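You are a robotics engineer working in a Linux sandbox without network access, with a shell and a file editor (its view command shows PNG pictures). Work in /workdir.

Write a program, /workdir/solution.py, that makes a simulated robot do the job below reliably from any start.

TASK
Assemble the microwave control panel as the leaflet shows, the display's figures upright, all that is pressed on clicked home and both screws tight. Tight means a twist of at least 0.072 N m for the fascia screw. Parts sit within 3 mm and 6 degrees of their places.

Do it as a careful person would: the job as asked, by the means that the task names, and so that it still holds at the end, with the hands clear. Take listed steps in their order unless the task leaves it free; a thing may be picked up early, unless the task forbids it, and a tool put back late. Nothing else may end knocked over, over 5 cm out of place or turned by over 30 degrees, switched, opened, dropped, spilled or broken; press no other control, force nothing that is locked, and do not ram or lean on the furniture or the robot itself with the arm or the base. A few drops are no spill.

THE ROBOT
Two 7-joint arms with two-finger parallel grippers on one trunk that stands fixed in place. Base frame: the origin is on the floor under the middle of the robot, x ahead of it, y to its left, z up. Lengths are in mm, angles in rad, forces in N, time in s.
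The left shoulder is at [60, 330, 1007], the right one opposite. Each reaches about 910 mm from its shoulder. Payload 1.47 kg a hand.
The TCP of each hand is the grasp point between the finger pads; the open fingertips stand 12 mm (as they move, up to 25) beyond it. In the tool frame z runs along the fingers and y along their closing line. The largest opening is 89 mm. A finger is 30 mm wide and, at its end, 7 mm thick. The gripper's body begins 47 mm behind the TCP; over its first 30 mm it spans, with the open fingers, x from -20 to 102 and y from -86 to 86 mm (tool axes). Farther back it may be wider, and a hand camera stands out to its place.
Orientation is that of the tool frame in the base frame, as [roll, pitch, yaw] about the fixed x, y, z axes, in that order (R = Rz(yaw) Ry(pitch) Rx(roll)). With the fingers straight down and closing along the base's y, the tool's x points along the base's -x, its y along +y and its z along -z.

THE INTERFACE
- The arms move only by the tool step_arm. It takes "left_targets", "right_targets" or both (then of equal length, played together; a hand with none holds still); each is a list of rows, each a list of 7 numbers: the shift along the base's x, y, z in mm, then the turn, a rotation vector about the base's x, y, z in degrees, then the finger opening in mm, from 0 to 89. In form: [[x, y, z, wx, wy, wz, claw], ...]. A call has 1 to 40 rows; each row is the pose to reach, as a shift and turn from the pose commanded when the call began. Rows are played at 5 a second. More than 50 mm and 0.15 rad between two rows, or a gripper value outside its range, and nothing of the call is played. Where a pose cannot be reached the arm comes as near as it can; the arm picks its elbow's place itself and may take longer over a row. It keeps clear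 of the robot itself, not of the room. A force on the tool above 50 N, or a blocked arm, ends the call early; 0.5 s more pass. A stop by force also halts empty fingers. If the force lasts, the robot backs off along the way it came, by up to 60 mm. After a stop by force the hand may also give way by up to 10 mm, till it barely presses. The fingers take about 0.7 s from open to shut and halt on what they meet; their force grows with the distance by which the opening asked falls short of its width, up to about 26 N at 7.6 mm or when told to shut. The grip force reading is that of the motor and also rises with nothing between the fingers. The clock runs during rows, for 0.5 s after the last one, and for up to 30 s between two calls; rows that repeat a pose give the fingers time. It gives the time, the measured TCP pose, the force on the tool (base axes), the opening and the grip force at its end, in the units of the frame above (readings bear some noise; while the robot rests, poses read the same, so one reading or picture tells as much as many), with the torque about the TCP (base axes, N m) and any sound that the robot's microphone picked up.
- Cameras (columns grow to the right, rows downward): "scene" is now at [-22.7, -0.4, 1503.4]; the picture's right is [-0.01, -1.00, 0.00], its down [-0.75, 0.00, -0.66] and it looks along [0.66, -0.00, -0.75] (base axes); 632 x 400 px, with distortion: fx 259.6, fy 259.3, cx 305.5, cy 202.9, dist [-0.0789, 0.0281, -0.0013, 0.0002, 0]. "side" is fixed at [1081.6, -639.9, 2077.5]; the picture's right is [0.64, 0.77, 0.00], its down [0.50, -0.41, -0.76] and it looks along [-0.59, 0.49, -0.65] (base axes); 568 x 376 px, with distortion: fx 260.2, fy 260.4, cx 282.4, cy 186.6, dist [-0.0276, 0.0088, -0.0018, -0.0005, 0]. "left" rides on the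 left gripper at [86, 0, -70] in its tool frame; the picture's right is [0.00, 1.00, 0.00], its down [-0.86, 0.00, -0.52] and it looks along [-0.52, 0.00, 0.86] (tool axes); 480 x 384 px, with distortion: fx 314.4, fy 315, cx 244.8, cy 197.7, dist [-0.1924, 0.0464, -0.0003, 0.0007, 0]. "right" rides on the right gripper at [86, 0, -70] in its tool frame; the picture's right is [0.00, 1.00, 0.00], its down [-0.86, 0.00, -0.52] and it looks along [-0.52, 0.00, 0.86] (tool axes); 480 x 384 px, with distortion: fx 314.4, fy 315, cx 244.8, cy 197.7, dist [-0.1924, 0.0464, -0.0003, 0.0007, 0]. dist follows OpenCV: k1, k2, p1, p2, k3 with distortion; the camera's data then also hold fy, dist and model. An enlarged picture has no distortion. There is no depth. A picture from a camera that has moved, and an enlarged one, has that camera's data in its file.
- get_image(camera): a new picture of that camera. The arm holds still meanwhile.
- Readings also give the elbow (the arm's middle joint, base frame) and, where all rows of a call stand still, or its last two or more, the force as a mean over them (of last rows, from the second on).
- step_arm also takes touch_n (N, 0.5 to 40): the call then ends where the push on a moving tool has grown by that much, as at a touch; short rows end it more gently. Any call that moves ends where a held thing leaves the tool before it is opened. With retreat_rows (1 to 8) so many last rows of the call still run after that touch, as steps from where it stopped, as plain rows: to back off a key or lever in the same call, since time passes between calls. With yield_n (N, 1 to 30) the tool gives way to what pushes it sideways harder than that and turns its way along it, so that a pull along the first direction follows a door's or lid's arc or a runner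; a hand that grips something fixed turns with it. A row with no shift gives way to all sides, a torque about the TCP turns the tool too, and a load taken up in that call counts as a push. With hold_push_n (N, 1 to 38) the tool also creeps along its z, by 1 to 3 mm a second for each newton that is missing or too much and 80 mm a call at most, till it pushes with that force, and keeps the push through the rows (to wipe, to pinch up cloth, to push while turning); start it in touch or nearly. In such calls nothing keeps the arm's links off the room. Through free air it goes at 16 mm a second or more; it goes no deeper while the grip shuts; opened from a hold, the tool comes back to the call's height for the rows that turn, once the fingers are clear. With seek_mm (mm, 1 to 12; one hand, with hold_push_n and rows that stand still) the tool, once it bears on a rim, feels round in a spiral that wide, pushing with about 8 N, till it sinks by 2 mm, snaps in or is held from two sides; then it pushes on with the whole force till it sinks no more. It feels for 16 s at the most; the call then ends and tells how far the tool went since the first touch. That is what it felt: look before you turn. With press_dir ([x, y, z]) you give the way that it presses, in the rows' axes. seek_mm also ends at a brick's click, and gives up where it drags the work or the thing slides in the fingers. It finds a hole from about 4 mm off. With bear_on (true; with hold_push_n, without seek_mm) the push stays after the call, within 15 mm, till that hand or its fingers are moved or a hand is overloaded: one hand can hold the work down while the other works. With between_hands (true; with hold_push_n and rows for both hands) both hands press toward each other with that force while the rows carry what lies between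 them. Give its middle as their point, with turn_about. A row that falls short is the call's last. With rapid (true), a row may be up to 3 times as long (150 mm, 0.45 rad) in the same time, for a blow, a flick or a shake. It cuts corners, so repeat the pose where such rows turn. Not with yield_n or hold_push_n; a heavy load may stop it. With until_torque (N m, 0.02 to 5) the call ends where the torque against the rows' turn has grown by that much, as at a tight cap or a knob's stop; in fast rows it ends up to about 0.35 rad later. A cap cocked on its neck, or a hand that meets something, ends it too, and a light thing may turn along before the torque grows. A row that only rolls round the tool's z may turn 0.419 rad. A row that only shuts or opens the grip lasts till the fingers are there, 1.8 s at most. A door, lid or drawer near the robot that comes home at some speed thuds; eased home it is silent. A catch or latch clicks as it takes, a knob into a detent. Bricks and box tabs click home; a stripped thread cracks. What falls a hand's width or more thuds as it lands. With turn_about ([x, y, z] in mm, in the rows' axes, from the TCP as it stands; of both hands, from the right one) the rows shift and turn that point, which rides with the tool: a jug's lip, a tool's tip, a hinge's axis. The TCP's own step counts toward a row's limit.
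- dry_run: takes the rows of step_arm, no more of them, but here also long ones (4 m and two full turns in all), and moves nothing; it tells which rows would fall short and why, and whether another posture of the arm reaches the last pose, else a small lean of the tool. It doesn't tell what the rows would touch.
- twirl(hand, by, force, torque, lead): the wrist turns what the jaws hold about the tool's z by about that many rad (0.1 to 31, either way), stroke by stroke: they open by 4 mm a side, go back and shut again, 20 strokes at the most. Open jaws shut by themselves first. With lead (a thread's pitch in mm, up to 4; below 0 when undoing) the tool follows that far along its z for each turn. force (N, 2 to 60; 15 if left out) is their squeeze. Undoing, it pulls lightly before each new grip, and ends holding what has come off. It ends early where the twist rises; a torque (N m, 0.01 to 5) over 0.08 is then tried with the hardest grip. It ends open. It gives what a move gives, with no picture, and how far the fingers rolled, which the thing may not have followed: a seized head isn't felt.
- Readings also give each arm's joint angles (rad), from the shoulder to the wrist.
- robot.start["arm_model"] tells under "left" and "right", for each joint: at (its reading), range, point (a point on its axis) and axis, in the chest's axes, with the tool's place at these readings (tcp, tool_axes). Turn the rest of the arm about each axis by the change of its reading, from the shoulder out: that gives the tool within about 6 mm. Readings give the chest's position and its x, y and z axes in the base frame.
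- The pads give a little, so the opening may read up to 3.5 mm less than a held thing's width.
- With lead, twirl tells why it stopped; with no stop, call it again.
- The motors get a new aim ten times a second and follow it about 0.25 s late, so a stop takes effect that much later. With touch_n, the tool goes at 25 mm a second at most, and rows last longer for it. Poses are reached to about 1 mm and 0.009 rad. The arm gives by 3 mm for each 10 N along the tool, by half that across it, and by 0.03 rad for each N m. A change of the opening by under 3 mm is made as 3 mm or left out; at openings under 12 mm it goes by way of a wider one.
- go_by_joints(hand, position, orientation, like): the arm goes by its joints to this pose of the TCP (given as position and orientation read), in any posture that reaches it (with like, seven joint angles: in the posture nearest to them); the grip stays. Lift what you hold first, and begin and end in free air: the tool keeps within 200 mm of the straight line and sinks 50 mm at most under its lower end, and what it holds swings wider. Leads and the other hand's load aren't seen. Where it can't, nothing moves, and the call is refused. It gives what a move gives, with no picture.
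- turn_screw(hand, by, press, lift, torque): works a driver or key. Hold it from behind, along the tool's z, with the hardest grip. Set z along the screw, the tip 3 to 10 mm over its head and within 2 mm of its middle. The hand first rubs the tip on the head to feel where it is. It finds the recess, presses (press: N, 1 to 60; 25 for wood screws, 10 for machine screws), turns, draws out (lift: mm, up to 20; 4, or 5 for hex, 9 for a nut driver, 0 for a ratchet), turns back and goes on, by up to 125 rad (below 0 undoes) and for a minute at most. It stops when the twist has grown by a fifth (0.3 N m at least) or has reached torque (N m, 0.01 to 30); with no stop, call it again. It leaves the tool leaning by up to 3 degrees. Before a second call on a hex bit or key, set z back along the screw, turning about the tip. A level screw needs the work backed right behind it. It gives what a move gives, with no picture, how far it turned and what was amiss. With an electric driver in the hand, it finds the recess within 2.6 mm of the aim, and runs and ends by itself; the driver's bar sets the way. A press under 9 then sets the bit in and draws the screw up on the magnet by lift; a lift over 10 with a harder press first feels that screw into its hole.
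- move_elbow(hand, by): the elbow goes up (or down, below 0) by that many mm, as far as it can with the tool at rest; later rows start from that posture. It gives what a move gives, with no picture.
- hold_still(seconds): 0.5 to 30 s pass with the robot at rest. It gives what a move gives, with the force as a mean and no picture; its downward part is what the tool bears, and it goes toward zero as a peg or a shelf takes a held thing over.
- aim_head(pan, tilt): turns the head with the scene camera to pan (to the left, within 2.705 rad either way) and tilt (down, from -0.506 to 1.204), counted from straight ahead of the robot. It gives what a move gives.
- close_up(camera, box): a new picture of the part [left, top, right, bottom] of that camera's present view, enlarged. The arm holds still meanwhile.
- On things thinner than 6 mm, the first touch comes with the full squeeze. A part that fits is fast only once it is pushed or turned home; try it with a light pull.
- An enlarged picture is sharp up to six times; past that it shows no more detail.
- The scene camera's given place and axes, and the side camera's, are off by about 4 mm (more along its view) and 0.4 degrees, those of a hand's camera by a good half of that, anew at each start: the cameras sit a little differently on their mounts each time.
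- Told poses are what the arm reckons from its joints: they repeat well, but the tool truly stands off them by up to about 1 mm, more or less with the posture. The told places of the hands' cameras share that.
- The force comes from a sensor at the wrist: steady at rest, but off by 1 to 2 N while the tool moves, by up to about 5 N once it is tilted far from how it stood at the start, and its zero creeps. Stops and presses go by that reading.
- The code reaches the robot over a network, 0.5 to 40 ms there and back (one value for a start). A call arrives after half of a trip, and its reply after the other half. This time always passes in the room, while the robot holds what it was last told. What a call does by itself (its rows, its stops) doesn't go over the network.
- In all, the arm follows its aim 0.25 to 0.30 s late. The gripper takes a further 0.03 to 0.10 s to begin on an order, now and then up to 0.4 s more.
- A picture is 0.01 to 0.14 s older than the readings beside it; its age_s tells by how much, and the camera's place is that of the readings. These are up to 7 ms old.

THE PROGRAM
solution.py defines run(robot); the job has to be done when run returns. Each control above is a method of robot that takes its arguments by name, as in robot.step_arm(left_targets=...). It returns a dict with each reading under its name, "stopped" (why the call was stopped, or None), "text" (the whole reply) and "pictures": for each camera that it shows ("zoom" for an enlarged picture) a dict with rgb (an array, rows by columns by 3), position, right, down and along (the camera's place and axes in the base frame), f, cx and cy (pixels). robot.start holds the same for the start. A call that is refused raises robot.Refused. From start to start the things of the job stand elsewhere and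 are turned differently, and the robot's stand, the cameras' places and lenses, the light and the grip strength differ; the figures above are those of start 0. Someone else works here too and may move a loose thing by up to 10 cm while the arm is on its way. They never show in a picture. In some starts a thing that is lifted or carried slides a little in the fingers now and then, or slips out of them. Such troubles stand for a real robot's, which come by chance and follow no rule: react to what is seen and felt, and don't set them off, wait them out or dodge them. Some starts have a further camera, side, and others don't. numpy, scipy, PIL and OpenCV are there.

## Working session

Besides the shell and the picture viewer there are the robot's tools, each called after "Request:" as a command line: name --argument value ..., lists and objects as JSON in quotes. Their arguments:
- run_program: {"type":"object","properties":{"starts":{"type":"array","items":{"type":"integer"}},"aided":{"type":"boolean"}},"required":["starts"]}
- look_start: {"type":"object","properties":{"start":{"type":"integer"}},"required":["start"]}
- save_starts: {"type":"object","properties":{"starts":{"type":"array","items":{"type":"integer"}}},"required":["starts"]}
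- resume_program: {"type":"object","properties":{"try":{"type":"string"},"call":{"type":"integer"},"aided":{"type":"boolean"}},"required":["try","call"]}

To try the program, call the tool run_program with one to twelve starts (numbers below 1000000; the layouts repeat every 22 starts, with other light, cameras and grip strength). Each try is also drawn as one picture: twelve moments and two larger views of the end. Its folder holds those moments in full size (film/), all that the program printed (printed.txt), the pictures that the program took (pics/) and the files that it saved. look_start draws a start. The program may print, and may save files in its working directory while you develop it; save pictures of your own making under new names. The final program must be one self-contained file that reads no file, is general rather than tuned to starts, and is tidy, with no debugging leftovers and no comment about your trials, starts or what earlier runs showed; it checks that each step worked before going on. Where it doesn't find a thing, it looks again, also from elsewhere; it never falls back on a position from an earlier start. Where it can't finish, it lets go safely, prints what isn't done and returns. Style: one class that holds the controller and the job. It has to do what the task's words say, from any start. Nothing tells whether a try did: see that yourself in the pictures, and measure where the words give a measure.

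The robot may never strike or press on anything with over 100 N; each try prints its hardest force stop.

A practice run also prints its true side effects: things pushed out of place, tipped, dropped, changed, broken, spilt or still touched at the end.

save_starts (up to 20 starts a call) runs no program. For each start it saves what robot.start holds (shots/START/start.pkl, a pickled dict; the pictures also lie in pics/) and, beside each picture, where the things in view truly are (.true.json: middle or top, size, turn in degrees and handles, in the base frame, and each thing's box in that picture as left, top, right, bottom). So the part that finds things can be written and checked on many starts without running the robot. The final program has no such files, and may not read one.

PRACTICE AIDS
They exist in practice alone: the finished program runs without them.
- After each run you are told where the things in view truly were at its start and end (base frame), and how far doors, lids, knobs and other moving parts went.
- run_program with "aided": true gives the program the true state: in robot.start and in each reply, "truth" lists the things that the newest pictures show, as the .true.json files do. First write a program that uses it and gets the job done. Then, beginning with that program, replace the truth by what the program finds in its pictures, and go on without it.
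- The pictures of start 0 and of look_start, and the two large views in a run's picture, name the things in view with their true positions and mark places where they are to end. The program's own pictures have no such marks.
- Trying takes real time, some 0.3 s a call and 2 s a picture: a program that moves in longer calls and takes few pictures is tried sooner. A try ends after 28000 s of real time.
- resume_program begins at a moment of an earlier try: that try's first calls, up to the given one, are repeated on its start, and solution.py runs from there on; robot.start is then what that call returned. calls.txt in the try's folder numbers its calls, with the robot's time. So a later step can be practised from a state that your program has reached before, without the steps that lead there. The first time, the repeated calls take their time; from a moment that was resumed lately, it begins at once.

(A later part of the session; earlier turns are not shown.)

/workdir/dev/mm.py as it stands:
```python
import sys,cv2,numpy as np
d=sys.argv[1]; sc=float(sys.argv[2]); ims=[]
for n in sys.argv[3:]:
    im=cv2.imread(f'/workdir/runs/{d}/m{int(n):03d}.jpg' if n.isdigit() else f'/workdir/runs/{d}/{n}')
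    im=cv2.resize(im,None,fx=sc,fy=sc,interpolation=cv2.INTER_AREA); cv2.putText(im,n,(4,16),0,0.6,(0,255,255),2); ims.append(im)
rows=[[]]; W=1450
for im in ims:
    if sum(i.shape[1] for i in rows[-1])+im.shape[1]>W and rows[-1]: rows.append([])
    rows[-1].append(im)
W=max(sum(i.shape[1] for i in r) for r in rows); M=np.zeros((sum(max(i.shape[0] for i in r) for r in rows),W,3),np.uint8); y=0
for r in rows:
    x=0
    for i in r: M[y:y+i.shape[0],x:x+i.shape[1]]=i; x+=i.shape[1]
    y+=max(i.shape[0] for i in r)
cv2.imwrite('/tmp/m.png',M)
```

```bash
cd /workdir; dev/sm.sh runs/042_*
```

```text
== runs/042_start3  248  365.1   push 34 err [0.3 -0.1 0.3 0.0 0.0 0.0] F [0.0 
   0 find housing:
  33 lay board: l12 l.62 G23.6 m.71 l.75 m.76 t7.5 p0.4
  58 display: f.96 ink1.15 l0 l.99 m.96 l.75 m.96 t7.3 SNAP p1.0
  84 buzzer: f.95 l0 l.97 m.94 l.66 m.91 t0.6 p0.7 |top l.67 t-0.2 SNAP p-1.5
 121 relay: f.97 l0 l.98 m.95 l.80 m.95 t1.4 p1.4 |top l.76 t0.7 SNAP p-0.6
 158 relay: f.96 l8 l.96 m.95 l.80 m.95 t-0.2 p-0.1 |top l.77 t-0.2 p-0.2 l.79 t0.4 p0.3 l.75 t0.5 p0.6 l.74 t0.3 p0.3
== runs/042_start4  242  368.3   push 34 err [0.0 -0.1 1.1 0.1 0.1 0.1] F [0.0 
   0 find housing:
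  33 lay board: l0 l.67 G28.0 m.69 l.75 m.68 t10.3 p4.2 SEEK p-0.1
  60 display: f.95 ink1.31 l0 l.91 m.96 l.74 m.96 t7.8 SNAP p1.2
  86 buzzer: f.94 l0 l.97 m.94 l.66 m.94 t3.3 SNAP p-1.1
 112 relay: f.88 l0 l.98 m.95 l.83 m.95 t1.4 p1.5 |top l.78 t1.3 SNAP p0.2
 149 relay: f.44 f.96 l4 l.98 m.95 TILT4 l.76 m.95 t0.3 p0.2 |top l.79 t0.6 p0.6 l.79 t1.0 p0.8 l.78 t1.0 p0.8 l.78 t0.9 p1.1
```

```bash
cd /workdir; awk '$1>=158 && $1<=200' runs/042_start3/log.txt | cut -c1-170 | grep -v genexpr; python3 dev/mm.py 042_start3 0.7 29 30 31
```

```text
 158  225.6 CHECKPOINT real 203
 158  225.6 STEP 9 set the relay on
 163  230.8     m028 find q=0.96 [782.7 197.2 740.0]@-70.4 d [0.7 -0.8 0.0 0.0 0.0 -0.4]
 163  230.8   find relay [782.7 197.2 740.0]@-70.4 TRUE plug-in relay [783.0 197.0 748.0]@-71.0 tilt 0 z [740.0, 757.0]
 163  230.8   plan left tilt 8 grip [-0.0 -3.5 29.6]@90.0 twist 30/32
 168  238.9     m029 locate q=0.96 [782.5 197.3 740.9]@-70.3 d [-0.2 0.1 0.9 0.0 0.0 0.1]
 170  242.6   grip 20.1 24.0
 171  242.6     m030 measure_held q=0.95 [782.4 197.2 741.0]@-70.3 d [-0.1 -0.0 0.1 0.2 -0.6 -0.0]
 171  242.6   measure_held [782.4 197.2 741.0]@-70.3 tilt 0.6 TRUE plug-in relay [783.0 197.0 749.0]@-71.0 tilt 1 z [740.0, 757.0]
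 177  250.0     m031 locate q=0.80 [610.5 51.2 743.0]@-90.0 d [0.2 -0.7 0.9 0.0 0.0 0.1]
 178  250.0     m032 measure_held q=0.95 [621.5 -17.1 806.7]@-90.0 d [0.1 0.0 0.2 0.0 0.5 0.0]
 178  250.0   measure_held [621.5 -17.1 806.7]@-90.0 tilt 0.2 TRUE plug-in relay [622.0 -18.0 813.0]@-90.0 tilt 1 z [805.0, 822.0]
 180  255.7   lower err [-0.1 0.1 -0.2 -0.2 -0.1 -0.1] F [0.0 -0.3 0.2]
 182  260.9   push 8 err [-0.5 0.6 -0.1 -0.1 -0.1 0.0] F [2.0 -1.5 1.2]
 184  263.4 CHECKPOINT real 240
 184  263.4 STEP 10 click the relay home
 185  264.6   grip 0.0 19.1
 190  270.3     m033 locate q=0.77 [610.6 51.7 743.0]@-89.9 d [0.1 0.4 -0.0 0.0 0.0 0.0]
 192  275.4   lower err [0.3 0.1 -0.2 0.2 -0.1 0.1] F [0.2 -0.2 0.3]
 194  280.6   push 34 err [0.8 -0.2 -0.2 0.1 -0.1 0.1] F [0.5 -0.6 1.9]
```

View /tmp/m.png

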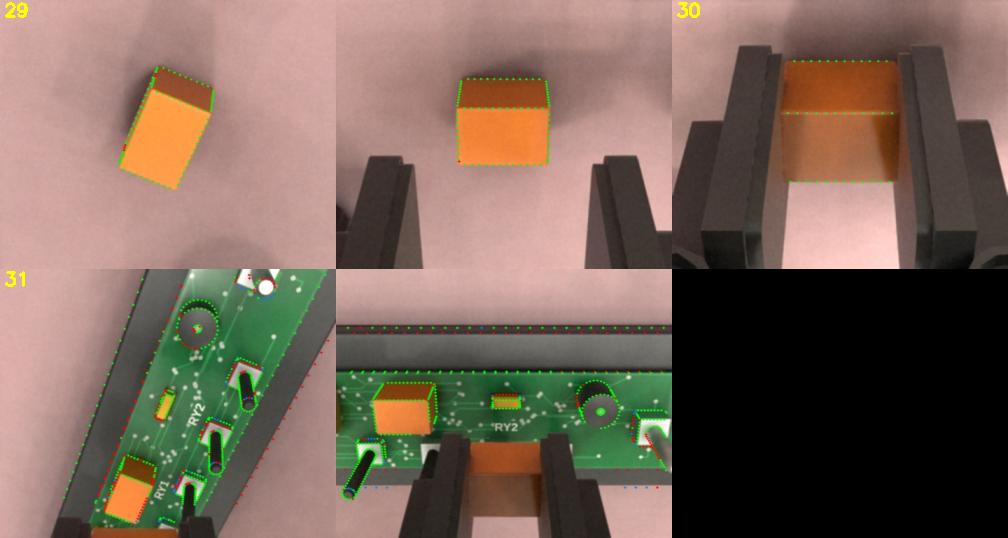

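```bash
cd /workdir && wc -l src/main.py && sed -n 1,420p src/main.py
```

```text
976 src/main.py
"""Assembles the microwave control panel with two arms and their hand cameras.

Lengths are in mm, angles in degrees and poses are 4 x 4 matrices. A part's frame lies in the middle
of its underside, with u along it, v across it and z up.
"""
from itertools import product
from types import SimpleNamespace

import cv2
import numpy as np
from numpy.linalg import inv, norm
from scipy.optimize import linear_sum_assignment
from scipy.spatial.transform import Rotation


def shift(x=0.0, y=0.0, z=0.0):
    return motion([x, y, z, 0, 0, 0])


def spin(x=0.0, y=0.0, z=0.0):
    return motion([0, 0, 0, x, y, z])


def motion(six):
    """The pose of a shift and a rotation vector."""
    pose = np.eye(4)
    pose[:3, :3] = cv2.Rodrigues(np.radians(np.array(six[3:], float)))[0]
    pose[:3, 3] = six[:3]
    return pose


def change(start, end):
    """The shift and the rotation vector that lead from one pose to another."""
    turn = Rotation.from_matrix(end[:3, :3] @ start[:3, :3].T).as_rotvec(degrees=True)
    return np.r_[end[:3, 3] - start[:3, 3], turn]


def moved(pose, six):
    """The pose, shifted and turned about its own origin."""
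    result = spin(*six[3:]) @ pose
    result[:3, 3] = pose[:3, 3] + six[:3]
    return result


def carry(pose, points):
    return np.asarray(points, float) @ pose[:3, :3].T + pose[:3, 3]


def placed(shape, u, v, z):
    return [(a + u, b + v, c, d, low + z, high + z) for a, b, c, d, low, high in shape]


# A shape lists blocks as (u, v, half length, half width, bottom, top). A block without a width is
# round, and one without a height is a mark or a hole in a surface.
ENDS = (-1, 1)
STEMS = (-13, 13, 39, 65, 91)
SHAPES = {
    "housing": [(0, 0, 176, 36, 3.3, 10.9)]
    + [(158 * end, 0, 8.5, 24.5, 12, 36.3) for end in ENDS]
    + [(158 * end, 0, 6.45, 22.5, 39.2, 39.2) for end in ENDS]
    + [(158 * end, 0, 2.15, 0, 39.2, 39.2) for end in ENDS]
    + [(138 * end, 14, 2.1, 0, 16.3, 23) for end in ENDS],
    "board": [(0, 0, 146, 22, 0, 1.6), (-11.2, 8.35, 12.9, 10.35, 1.6, 19.3)]
    + [(138 * end, 14, 2.3, 0, 1.6, 1.6) for end in ENDS]
    + [(126 * end, 0, 6, 6, 1.6, 9.6) for end in ENDS]
    + [(126 * end, 0, 3, 0, 9.6, 34.3) for end in ENDS]
    + [(u, -12, 5, 5, 1.6, 5.6) for u in STEMS]
    + [(u, -12, 2.4, 0, 5.6, 32.2) for u in STEMS]
    + [(u, 11, 5.3, 1.8, 1.6, 6.6) for u in (30.85, 68.6)]
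    + [(-70, 0, 15.8, 1.9, 1.6, 6.1), (103.3, 12, 2.2, 0, 1.6, 6.6)],
    "fascia": [(0, 0, 170, 28, 0, 29.5), (-70, 0, 29.1, 13.1, 29.5, 29.5)]
    + [(158 * end, 0, 2.6, 0, 29.5, 29.5) for end in ENDS]
    + [(126 * end, 0, 3.95, 0, 29.5, 29.5) for end in ENDS]
    + [(u, -12, 3.46, 0, 29.5, 29.5) for u in STEMS]
    + [(u, 11.2, 7.9, 1.5, 29.5, 29.5) for u in STEMS],
    "display": [(0, 0, 27.9, 11.9, 0, 22.6)],
    "relay": [(0, 0, 9.9, 6.9, 0, 16.5)],
    "buzzer": [(0, 0, 6.9, 0, 0, 13.5), (0, 0, 1.2, 0, 13.5, 13.5)],
    "knob": [(0, 0, 14.8, 0, 0, 16.4), (0, 0, 12.45, 0, 16.6, 16.6)],
    "button": [(0, 0, 7.65, 0, 0, 11.45)],
    "screw": [(0, 0, 4.4, 0, 14, 16.8), (0, 0, 2.5, 0, 1.5, 14)],
    "block": [(0, 0, 35, 16, 0, 16)],
}

# Colours as (brightness, red over green, blue over green): logarithms, relative to the table's.
PALETTE = [
    ("table", 0, 0, 0), ("table", -0.22, 0, 0), ("dark", -0.6, -0.16, 0), ("dark", -1.1, -0.03, 0),
    ("grey", 0.05, -0.2, 0), ("white", 0.6, -0.19, 0), ("wood", 0, 0.04, -0.37),
    ("orange", -0.15, 0.38, -0.7), ("orange", 0.1, 0.27, -0.35), ("yellow", 0.2, -0.05, -0.85), ("red", -0.15, 0.6, -0.03),
    ("green", -0.35, -0.65, -0.42), ("blue", -0.1, -0.43, 0.38), ("mint", -0.2, -0.55, -0.05),
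    ("violet", -0.3, 0, 0.35),
]
TONE = np.float32([[0.1, 1, 0], [0.1, -1, -1], [0.1, 0, 1]])
BUTTONS = ("blue", "yellow", "white", "red", "green")


def kind(shape, colours, side, *, handle=0, floor=3.0, stands=0.0, symmetry=360, push=8, within=3.0):
    """A kind of part: on which side it is looked for first, which block the fingers take and how far
    above that block's foot they end, how high it stands, the turn that leaves it the same, and the
    push that has to bring it within some height of its seat."""
    return dict(shape=SHAPES[shape], colours=colours, side=side, handle=SHAPES[shape][handle], floor=floor,
                stands=stands, symmetry=symmetry, push=push, within=within, support=[])


KINDS = {
    "housing": kind("housing", ("dark",), 0),
    "board": kind("board", ("green", "mint", "yellow"), 0, handle=1, floor=5.5, stands=10, push=4),
    "fascia": kind("fascia", ("grey", "white"), 0),
    "block": kind("block", ("wood",), -1, symmetry=180),
    "screw": kind("screw", (), -1, floor=-3.2, stands=8, symmetry=15, push=4),
    "display": kind("display", ("dark", "grey", "white", "mint"), 1, push=16),
    "relay": kind("relay", ("orange",), 1, symmetry=180),
    "buzzer": kind("buzzer", ("dark", "grey"), 1, symmetry=15),
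    "knob": kind("knob", ("dark", "grey", "white"), 1, symmetry=15, within=5),
    **{colour + " button": kind("button", (colour,), -1, symmetry=15, within=4) for colour in BUTTONS},
}


def new_part(name):
    return SimpleNamespace(name=name, pose=None, **KINDS[name])


# Where the parts belong, in the housing's frame.
BOARD_SEAT = (0, 0, 16)
BOARD_PARTS = [("display", (-70, 0, 17.6)), ("buzzer", (103.3, 12, 17.6)),
               ("relay", (30.85, 11, 17.6)), ("relay", (68.6, 11, 17.6))]
FASCIA_SEAT = (0, 0, 12)
FASCIA_TOP = 41.5
SCREW_SEATS = {"left": (-158, 0, 32.3), "right": (158, 0, 32.3)}
BUTTON_SEATS = [(u, -12, 43) for u in STEMS]
KNOB_SEATS = [(126 * end, 0, 43.7) for end in ENDS]
BLOCK_HOLES = (-18, 18)
PITCH = 0.8
TIGHT = 0.09

SIDE = {"left": 1, "right": -1}
OTHER = {"left": "right", "right": "left"}
DOWN = [0, 0, -1]
TABLE = 740.0
CRUISE = 885.0
REACH = 640.0
FINGERS_DOWN = spin(z=90) @ spin(x=180)
LOOKOUTS = [("left", 570, 320), ("left", 570, 30), ("right", 570, -250),
            ("right", 640, -60), ("left", 660, 220), ("right", 660, -330), ("left", 520, 420)]
MAP = np.stack(np.meshgrid(np.arange(440, 1000, 2.0), np.arange(-640, 640, 2.0), indexing="ij"), -1)
FLAT = (20, 20, 2, 0, 0, 20)
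LENS_SLACK = np.array([2.5, 2.5, 4, 0.25, 0.25, 0.25, 0.005])
TRIES = 4


class PanelAssembler:
    """The robot's controller and the job. A step that did not work raises RuntimeError."""

    def __init__(self, robot):
        self.robot, self.state = robot, dict(robot.start)
        self.aim = {hand: self.pose(hand) for hand in SIDE}
        self.claw = {hand: min(89.0, self.state[hand + "_opening"]) for hand in SIDE}
        self.optics = {hand: robot.start["pictures"][hand] for hand in SIDE}
        self.mount = {}
        for hand, picture in self.optics.items():
            camera = shift(*picture["position"])
            camera[:3, :3] = Rotation.from_matrix(
                np.c_[picture["right"], picture["down"], picture["along"]]).as_matrix()
            self.mount[hand] = inv(self.aim[hand]) @ camera
        self.lens = {hand: np.zeros(7) for hand in SIDE}
        self.clicks = 0
        self.held = {}
        self.panel = new_part("housing")

    # Moving

    def call(self, control, **arguments):
        reply = getattr(self.robot, control)(**arguments)
        self.state.update(reply)
        self.clicks += any(sound in str(reply.get("heard")) for sound in ("snap", "click"))
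        return reply

    def pose(self, hand):
        pose = shift(*self.state[hand + "_position"])
        pose[:3, :3] = Rotation.from_euler("xyz", self.state[hand + "_orientation"]).as_matrix()
        return pose

    def force(self, hand):
        return np.array(self.state[hand + "_ft_force"], float)

    def play(self, paths, **options):
        """Plays a list of poses for each hand and returns why it stopped early, if it did."""
        rows = {hand + "_targets": [[*change(self.aim[hand], pose).tolist(), float(self.claw[hand])] for pose in path]
                for hand, path in paths.items()}
        stopped = self.call("step_arm", **rows, **options)["stopped"]
        for hand, path in paths.items():
            astray = len(paths) == 1 and norm(change(path[-1], self.pose(hand))[:3]) > 8
            self.aim[hand] = self.pose(hand) if stopped or astray or "hold_push_n" in options else path[-1]
        return stopped

    @staticmethod
    def way(start, end, step, count=1):
        """Poses on the straight way between two, at most a step apart."""
        six = change(start, end)
        count = max(count, int(np.ceil(max(norm(six[:3]) / step, norm(six[3:]) / 8))))
        return [moved(start, six * index / count) for index in range(1, count + 1)]

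    def glide(self, hand, goal, step=30, **options):
        return self.play({hand: self.way(self.aim[hand], goal, step)}, **options)

    def rise(self, hand, height, step=15):
        self.glide(hand, shift(z=height) @ self.aim[hand], step)

    def grip(self, hand, opening):
        if opening != self.claw[hand]:
            self.claw[hand] = opening
            self.play({hand: [self.aim[hand]] * 2})
        return self.state[hand + "_opening"]

    def push(self, hand, force, **options):
        """Presses down with this force, and eases off again."""
        for newtons in (force, 2)[:1 + (force > 5)]:
            self.play({hand: [self.aim[hand]] * 10}, hold_push_n=newtons, press_dir=DOWN, **options)

    @staticmethod
    def stretch(hand, pose):
        """How far the wrist's centre is from the shoulder with the tool at this pose."""
        arm = carry(pose, (0, 0, -247)) - (60, 330 * SIDE[hand], 1007)
        along = arm @ pose[:3, 2]
        return np.hypot(along, norm(arm - along * pose[:3, 2]) - 76)

    @staticmethod
    def twist(hand, pose):
        """How far the hand's camera is turned from facing away from the shoulder."""
        arm = complex(pose[0, 3] - 60, pose[1, 3] - 330 * SIDE[hand])
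        return np.angle(complex(-pose[1, 1], pose[0, 1]) / arm, deg=True)

    def reachable(self, hand, pose):
        return abs(self.twist(hand, pose)) < 125 and all(
            self.stretch(hand, shift(z=height) @ pose) < REACH for height in (0, 45))

    def overhead(self, hand, pose):
        """The pose raised to a height fit for travel, and drawn in as far as the arm needs."""
        pose = shift(z=max(0, CRUISE - pose[2, 3])) @ pose
        while self.stretch(hand, pose) > REACH:
            inward = (60, 330 * SIDE[hand]) - pose[:2, 3]
            pose = shift(*4 * inward / norm(inward)) @ pose
        return pose

    def posture(self, hand, goal):
        """Joint angles that reach the pose with the elbow up."""
        model = self.robot.start["arm_model"][hand]
        limits = np.array(model["range"]) + (0.12, -0.12)
        home = shift(*model["tcp"])
        home[:3, :3] = Rotation.from_matrix(np.array(model["tool_axes"]).T).as_matrix()
        bearing = np.arctan2(goal[1, 3] - 330 * SIDE[hand], goal[0, 3] - 60)
        angles = np.array([-SIDE[hand] * bearing, 0.5, 0, 1.5, 0, 1.0, SIDE[hand] * np.radians(self.twist(hand, goal))])
        for _ in range(60):
            link, points, axes = shift(*self.state["chest position"]), [], []
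            for point, axis, turn in zip(np.array(model["point"]), np.array(model["axis"]), angles - model["at"]):
                points.append(carry(link, point)), axes.append(link[:3, :3] @ axis)
                link = link @ shift(*point) @ spin(*np.degrees(turn) * axis) @ shift(*-point)
            error = change(link @ home, goal) * (1, 1, 1, 3.5, 3.5, 3.5)
            if norm(error) < 0.1:
                break
            slopes = np.c_[np.cross(axes, carry(link, home[:3, 3]) - points), 200 * np.array(axes)].T
            step = slopes.T @ np.linalg.solve(slopes @ slopes.T + 25 * np.eye(6), error)
            angles = np.clip(angles + step * min(1, 0.3 / abs(step).max()), *limits.T)
        return angles.tolist()

    def swing(self, hand, goal):
        """Takes the hand to the place over the goal, high above everything on the table."""
        if self.aim[hand][2, 3] < CRUISE - 5:
            self.glide(hand, self.overhead(hand, self.aim[hand]))
        goal = self.overhead(hand, goal)
        if abs(change(self.aim[hand], goal)).max() < 0.1:
            return
        stopped = self.call("go_by_joints", hand=hand, position=goal[:3, 3].tolist(), like=self.posture(hand, goal),
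                            orientation=Rotation.from_matrix(goal[:3, :3]).as_euler("xyz").tolist())["stopped"]
        self.aim[hand] = self.pose(hand) if stopped else goal
        if stopped:
            raise RuntimeError(f"the {hand} arm stopped on its way: {stopped}")

    def park(self, hand):
        self.swing(hand, shift(430, 480 * SIDE[hand], 1000) @ spin(x=180))

    def travel(self, hand, goal):
        self.park(OTHER[hand])
        self.swing(hand, goal)

    # Seeing

    def look(self, hand, focus=None, radius=None):
        """A picture without distortion of a ball around the focus, or of all that the camera sees."""
        optics, lens = self.optics[hand], self.lens[hand]
        size = np.array(optics["rgb"].shape[1::-1], float)
        middle = half = size / 2
        if focus is not None:
            local = carry(inv(self.pose(hand) @ self.mount[hand]), focus)
            slope = local[:2] / local[2]
            bend = 1 + optics["dist"][0] * (slope @ slope) + optics["dist"][1] * (slope @ slope) ** 2
            half = size * np.clip(radius * optics["f"] / local[2] / size[1], 1 / 12, 1 / 2)
            middle = np.clip(optics["f"] * bend * slope + (optics["cx"], optics["cy"]), half, size - half)
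        picture = self.call("close_up", camera=hand, box=np.r_[middle - half, middle + half].tolist())["pictures"]["zoom"]
        image = picture["rgb"].astype(np.float32)
        image *= 140 / np.percentile(image.mean(2), 90)
        tool, gap = self.pose(hand), self.state[hand + "_opening"] / 2
        blockers = [([(0, (gap + 7) * end, 15, 7, -47, self.fingertips(2 * gap)) for end in ENDS], tool)]
        if hand in self.held:
            blockers.append((self.held[hand].shape, tool @ self.held[hand].in_hand))
        return SimpleNamespace(image=cv2.GaussianBlur(image, (0, 0), 0.5 if half[0] > 150 else 1.0), tool=tool,
                               camera=tool @ self.mount[hand] @ motion(lens[:6]), f=picture["f"] * (1 + lens[6]),
                               centre=np.array([picture["cx"], picture["cy"]]), blockers=blockers, jolt=np.zeros(3))

    def facing(self, hand, focus, distance, axes):
        """The pose with these axes from which the hand's camera looks at the focus."""
        camera = axes @ self.mount[hand]
        return shift(*(focus - distance * camera[:3, 2] - camera[:3, 3])) @ axes

    @staticmethod
    def project(view, camera, points):
        local = carry(inv(camera), points)
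        return local[..., :2] / np.maximum(local[..., 2:], 1) * view.f + view.centre

    @staticmethod
    def sample(image, pixels):
        pixels = pixels.astype(np.float32)
        return cv2.remap(image, pixels[..., 0], pixels[..., 1], cv2.INTER_LINEAR)

    @staticmethod
    def outline(shape, eye):
        """Points on the edges of a shape as seen from the eye, and the edges' directions."""
        lines, rows = [], []
        for u, v, length, width, low, high in shape:
            if width:
                posts = [(u + i * length, v + j * width) for i, j in ((1, 1), (-1, 1), (-1, -1), (1, -1))]
                lines += [((*posts[i - 1], z), (*posts[i], z)) for i in range(4) for z in {low, high}]
            else:
                angle = np.linspace(0, 2 * np.pi, int(10 + 3 * length), endpoint=False)
                cos, sin = np.cos(angle), np.sin(angle)
                rows += [np.c_[u + length * cos, v + length * sin, z + 0 * cos, -sin, cos, 0 * cos]
                         for z in {low, high}]
                way = complex(eye[0] - u, eye[1] - v)
                flanks = np.angle(way) + np.arccos(min(1, length / abs(way))) * np.array(ENDS)
                posts = np.c_[u + length * np.cos(flanks), v + length * np.sin(flanks)]
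            lines += [((*post, low), (*post, high)) for post in posts if high - low > 3]
        for start, end in np.array(lines, float):
            size = norm(end - start)
            steps = np.linspace(0, 1, int(3 + size / (1.5 + size / 100)))[1:-1, None]
            rows.append(np.c_[start + steps * (end - start), (end - start) / size + 0 * steps])
        return np.hsplit(np.vstack(rows), 2)

    @staticmethod
    def hidden(shape, points, eye, give=0.12):
        """Which points the shape hides from the eye."""
        ray = eye - points + 1e-7
        result = np.zeros(len(points), bool)
        for u, v, length, width, low, high in shape:
            if high == low:
                continue
            first = ((u - length + give, v - (width or length) + give, low + give) - points) / ray
            second = ((u + length - give, v + (width or length) - give, high - give) - points) / ray
            near, far = np.minimum(first, second).max(1), np.maximum(first, second).min(1)
            if not width:
                offset, flat = points[:, :2] - (u, v), (ray[:, :2] ** 2).sum(1)
                middle = -(offset * ray[:, :2]).sum(1) / flat
                half = middle ** 2 - ((offset ** 2).sum(1) - (length - give) ** 2) / flat
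                half = np.sqrt(np.maximum(half, 0))
                near, far = np.maximum(near, middle - half), np.minimum(far, middle + half)
            result |= (far > np.maximum(near, 0)) & (near < 1)
        return result

    def visible(self, view, shape, pose):
        """The camera in the part's frame, and the edge points that it sees with their directions."""
        camera = inv(pose) @ view.camera
        eye = camera[:3, 3]
        points, along = self.outline(shape, eye)
        pixels = self.project(view, camera, points)
        across = np.cross(along, points - eye)
        keep = (pixels > 8).all(1) & (pixels < np.array(view.image.shape[1::-1]) - 8).all(1)
        keep &= norm(across, axis=1) > 0.25 * norm(points - eye, axis=1)
        keep[keep] = ~self.hidden(shape, points[keep], eye)
        for blocker, place in view.blockers:
            local = inv(place) @ pose
            keep[keep] = ~self.hidden(blocker, carry(local, points[keep]), carry(local, eye), -1)
        return camera, points[keep], along[keep], across[keep] / norm(across[keep], axis=1)[:, None]

    def search(self, shape, pose, views, span, twist):
        """Shifts and turns the pose over a grid till the shape's edges lie best on the pictures'."""
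        step = max(0.75, span / 10)
        steps = np.arange(-round(span / step), round(span / step) + 1) * step
        offsets = np.array(list(product(steps, steps, [0])))
        seen = [(view, *self.visible(view, shape, pose)) for view in views]
        cloud = np.vstack([entry[2] for entry in seen])
        if len(cloud) < 12:
            return pose
        pivot = cloud.mean(0)
        count = int(np.radians(twist) * norm((cloud - pivot)[:, :2], axis=1).max() / (1.5 * step))
        turns = [shift(*pivot) @ spin(z=angle) @ shift(*-pivot)
                 for angle in np.arange(-count, count + 1) * twist / max(count, 1)]
        score = np.zeros((len(turns), len(offsets)))
        for view, camera, points, along, _ in seen:
            if not len(points):
                continue
            points, along = points[::1 + len(cloud) // 500], along[::1 + len(cloud) // 500]
            zoom = min(1, 1.7 / step * norm(points.mean(0) - camera[:3, 3]) / view.f)
            image = cv2.resize(view.image, None, fx=zoom, fy=zoom, interpolation=cv2.INTER_AREA)
            slope = (cv2.Sobel(image, -1, 1, 0) + 1j * cv2.Sobel(image, -1, 0, 1)) / 8
            field = (slope ** 2).sum(2) / ((abs(slope) ** 2).sum(2) + 12)
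            field = cv2.GaussianBlur(np.dstack([field.real, field.imag]), (0, 0), 0.8)
            for row, turn in zip(score, turns):
                pixels = self.project(view, camera, carry(turn, points))
                way = (self.project(view, camera, carry(turn, points + along)) - pixels) @ (1, 1j)
                way = (way / abs(way)) ** 2
                pixels = self.project(view, camera, (carry(turn, points) + offsets[:, None]).reshape(-1, 3))
                found = self.sample(field, (pixels.reshape(len(offsets), -1, 2) + 0.5) * zoom - 0.5)
                row -= found[..., 0] @ way.real + found[..., 1] @ way.imag
        turn, offset = np.unravel_index(score.argmax(), score.shape)
        return pose @ shift(*offsets[offset]) @ turns[turn]

    def edges(self, view, shape, pose, window):
        """For each visible edge point: how far off the picture's edge lies, and how clear it is."""
        camera, points, along, across = self.visible(view, shape, pose)
        if not len(points):
            return camera, points, across, np.zeros(0), np.zeros(0)
```

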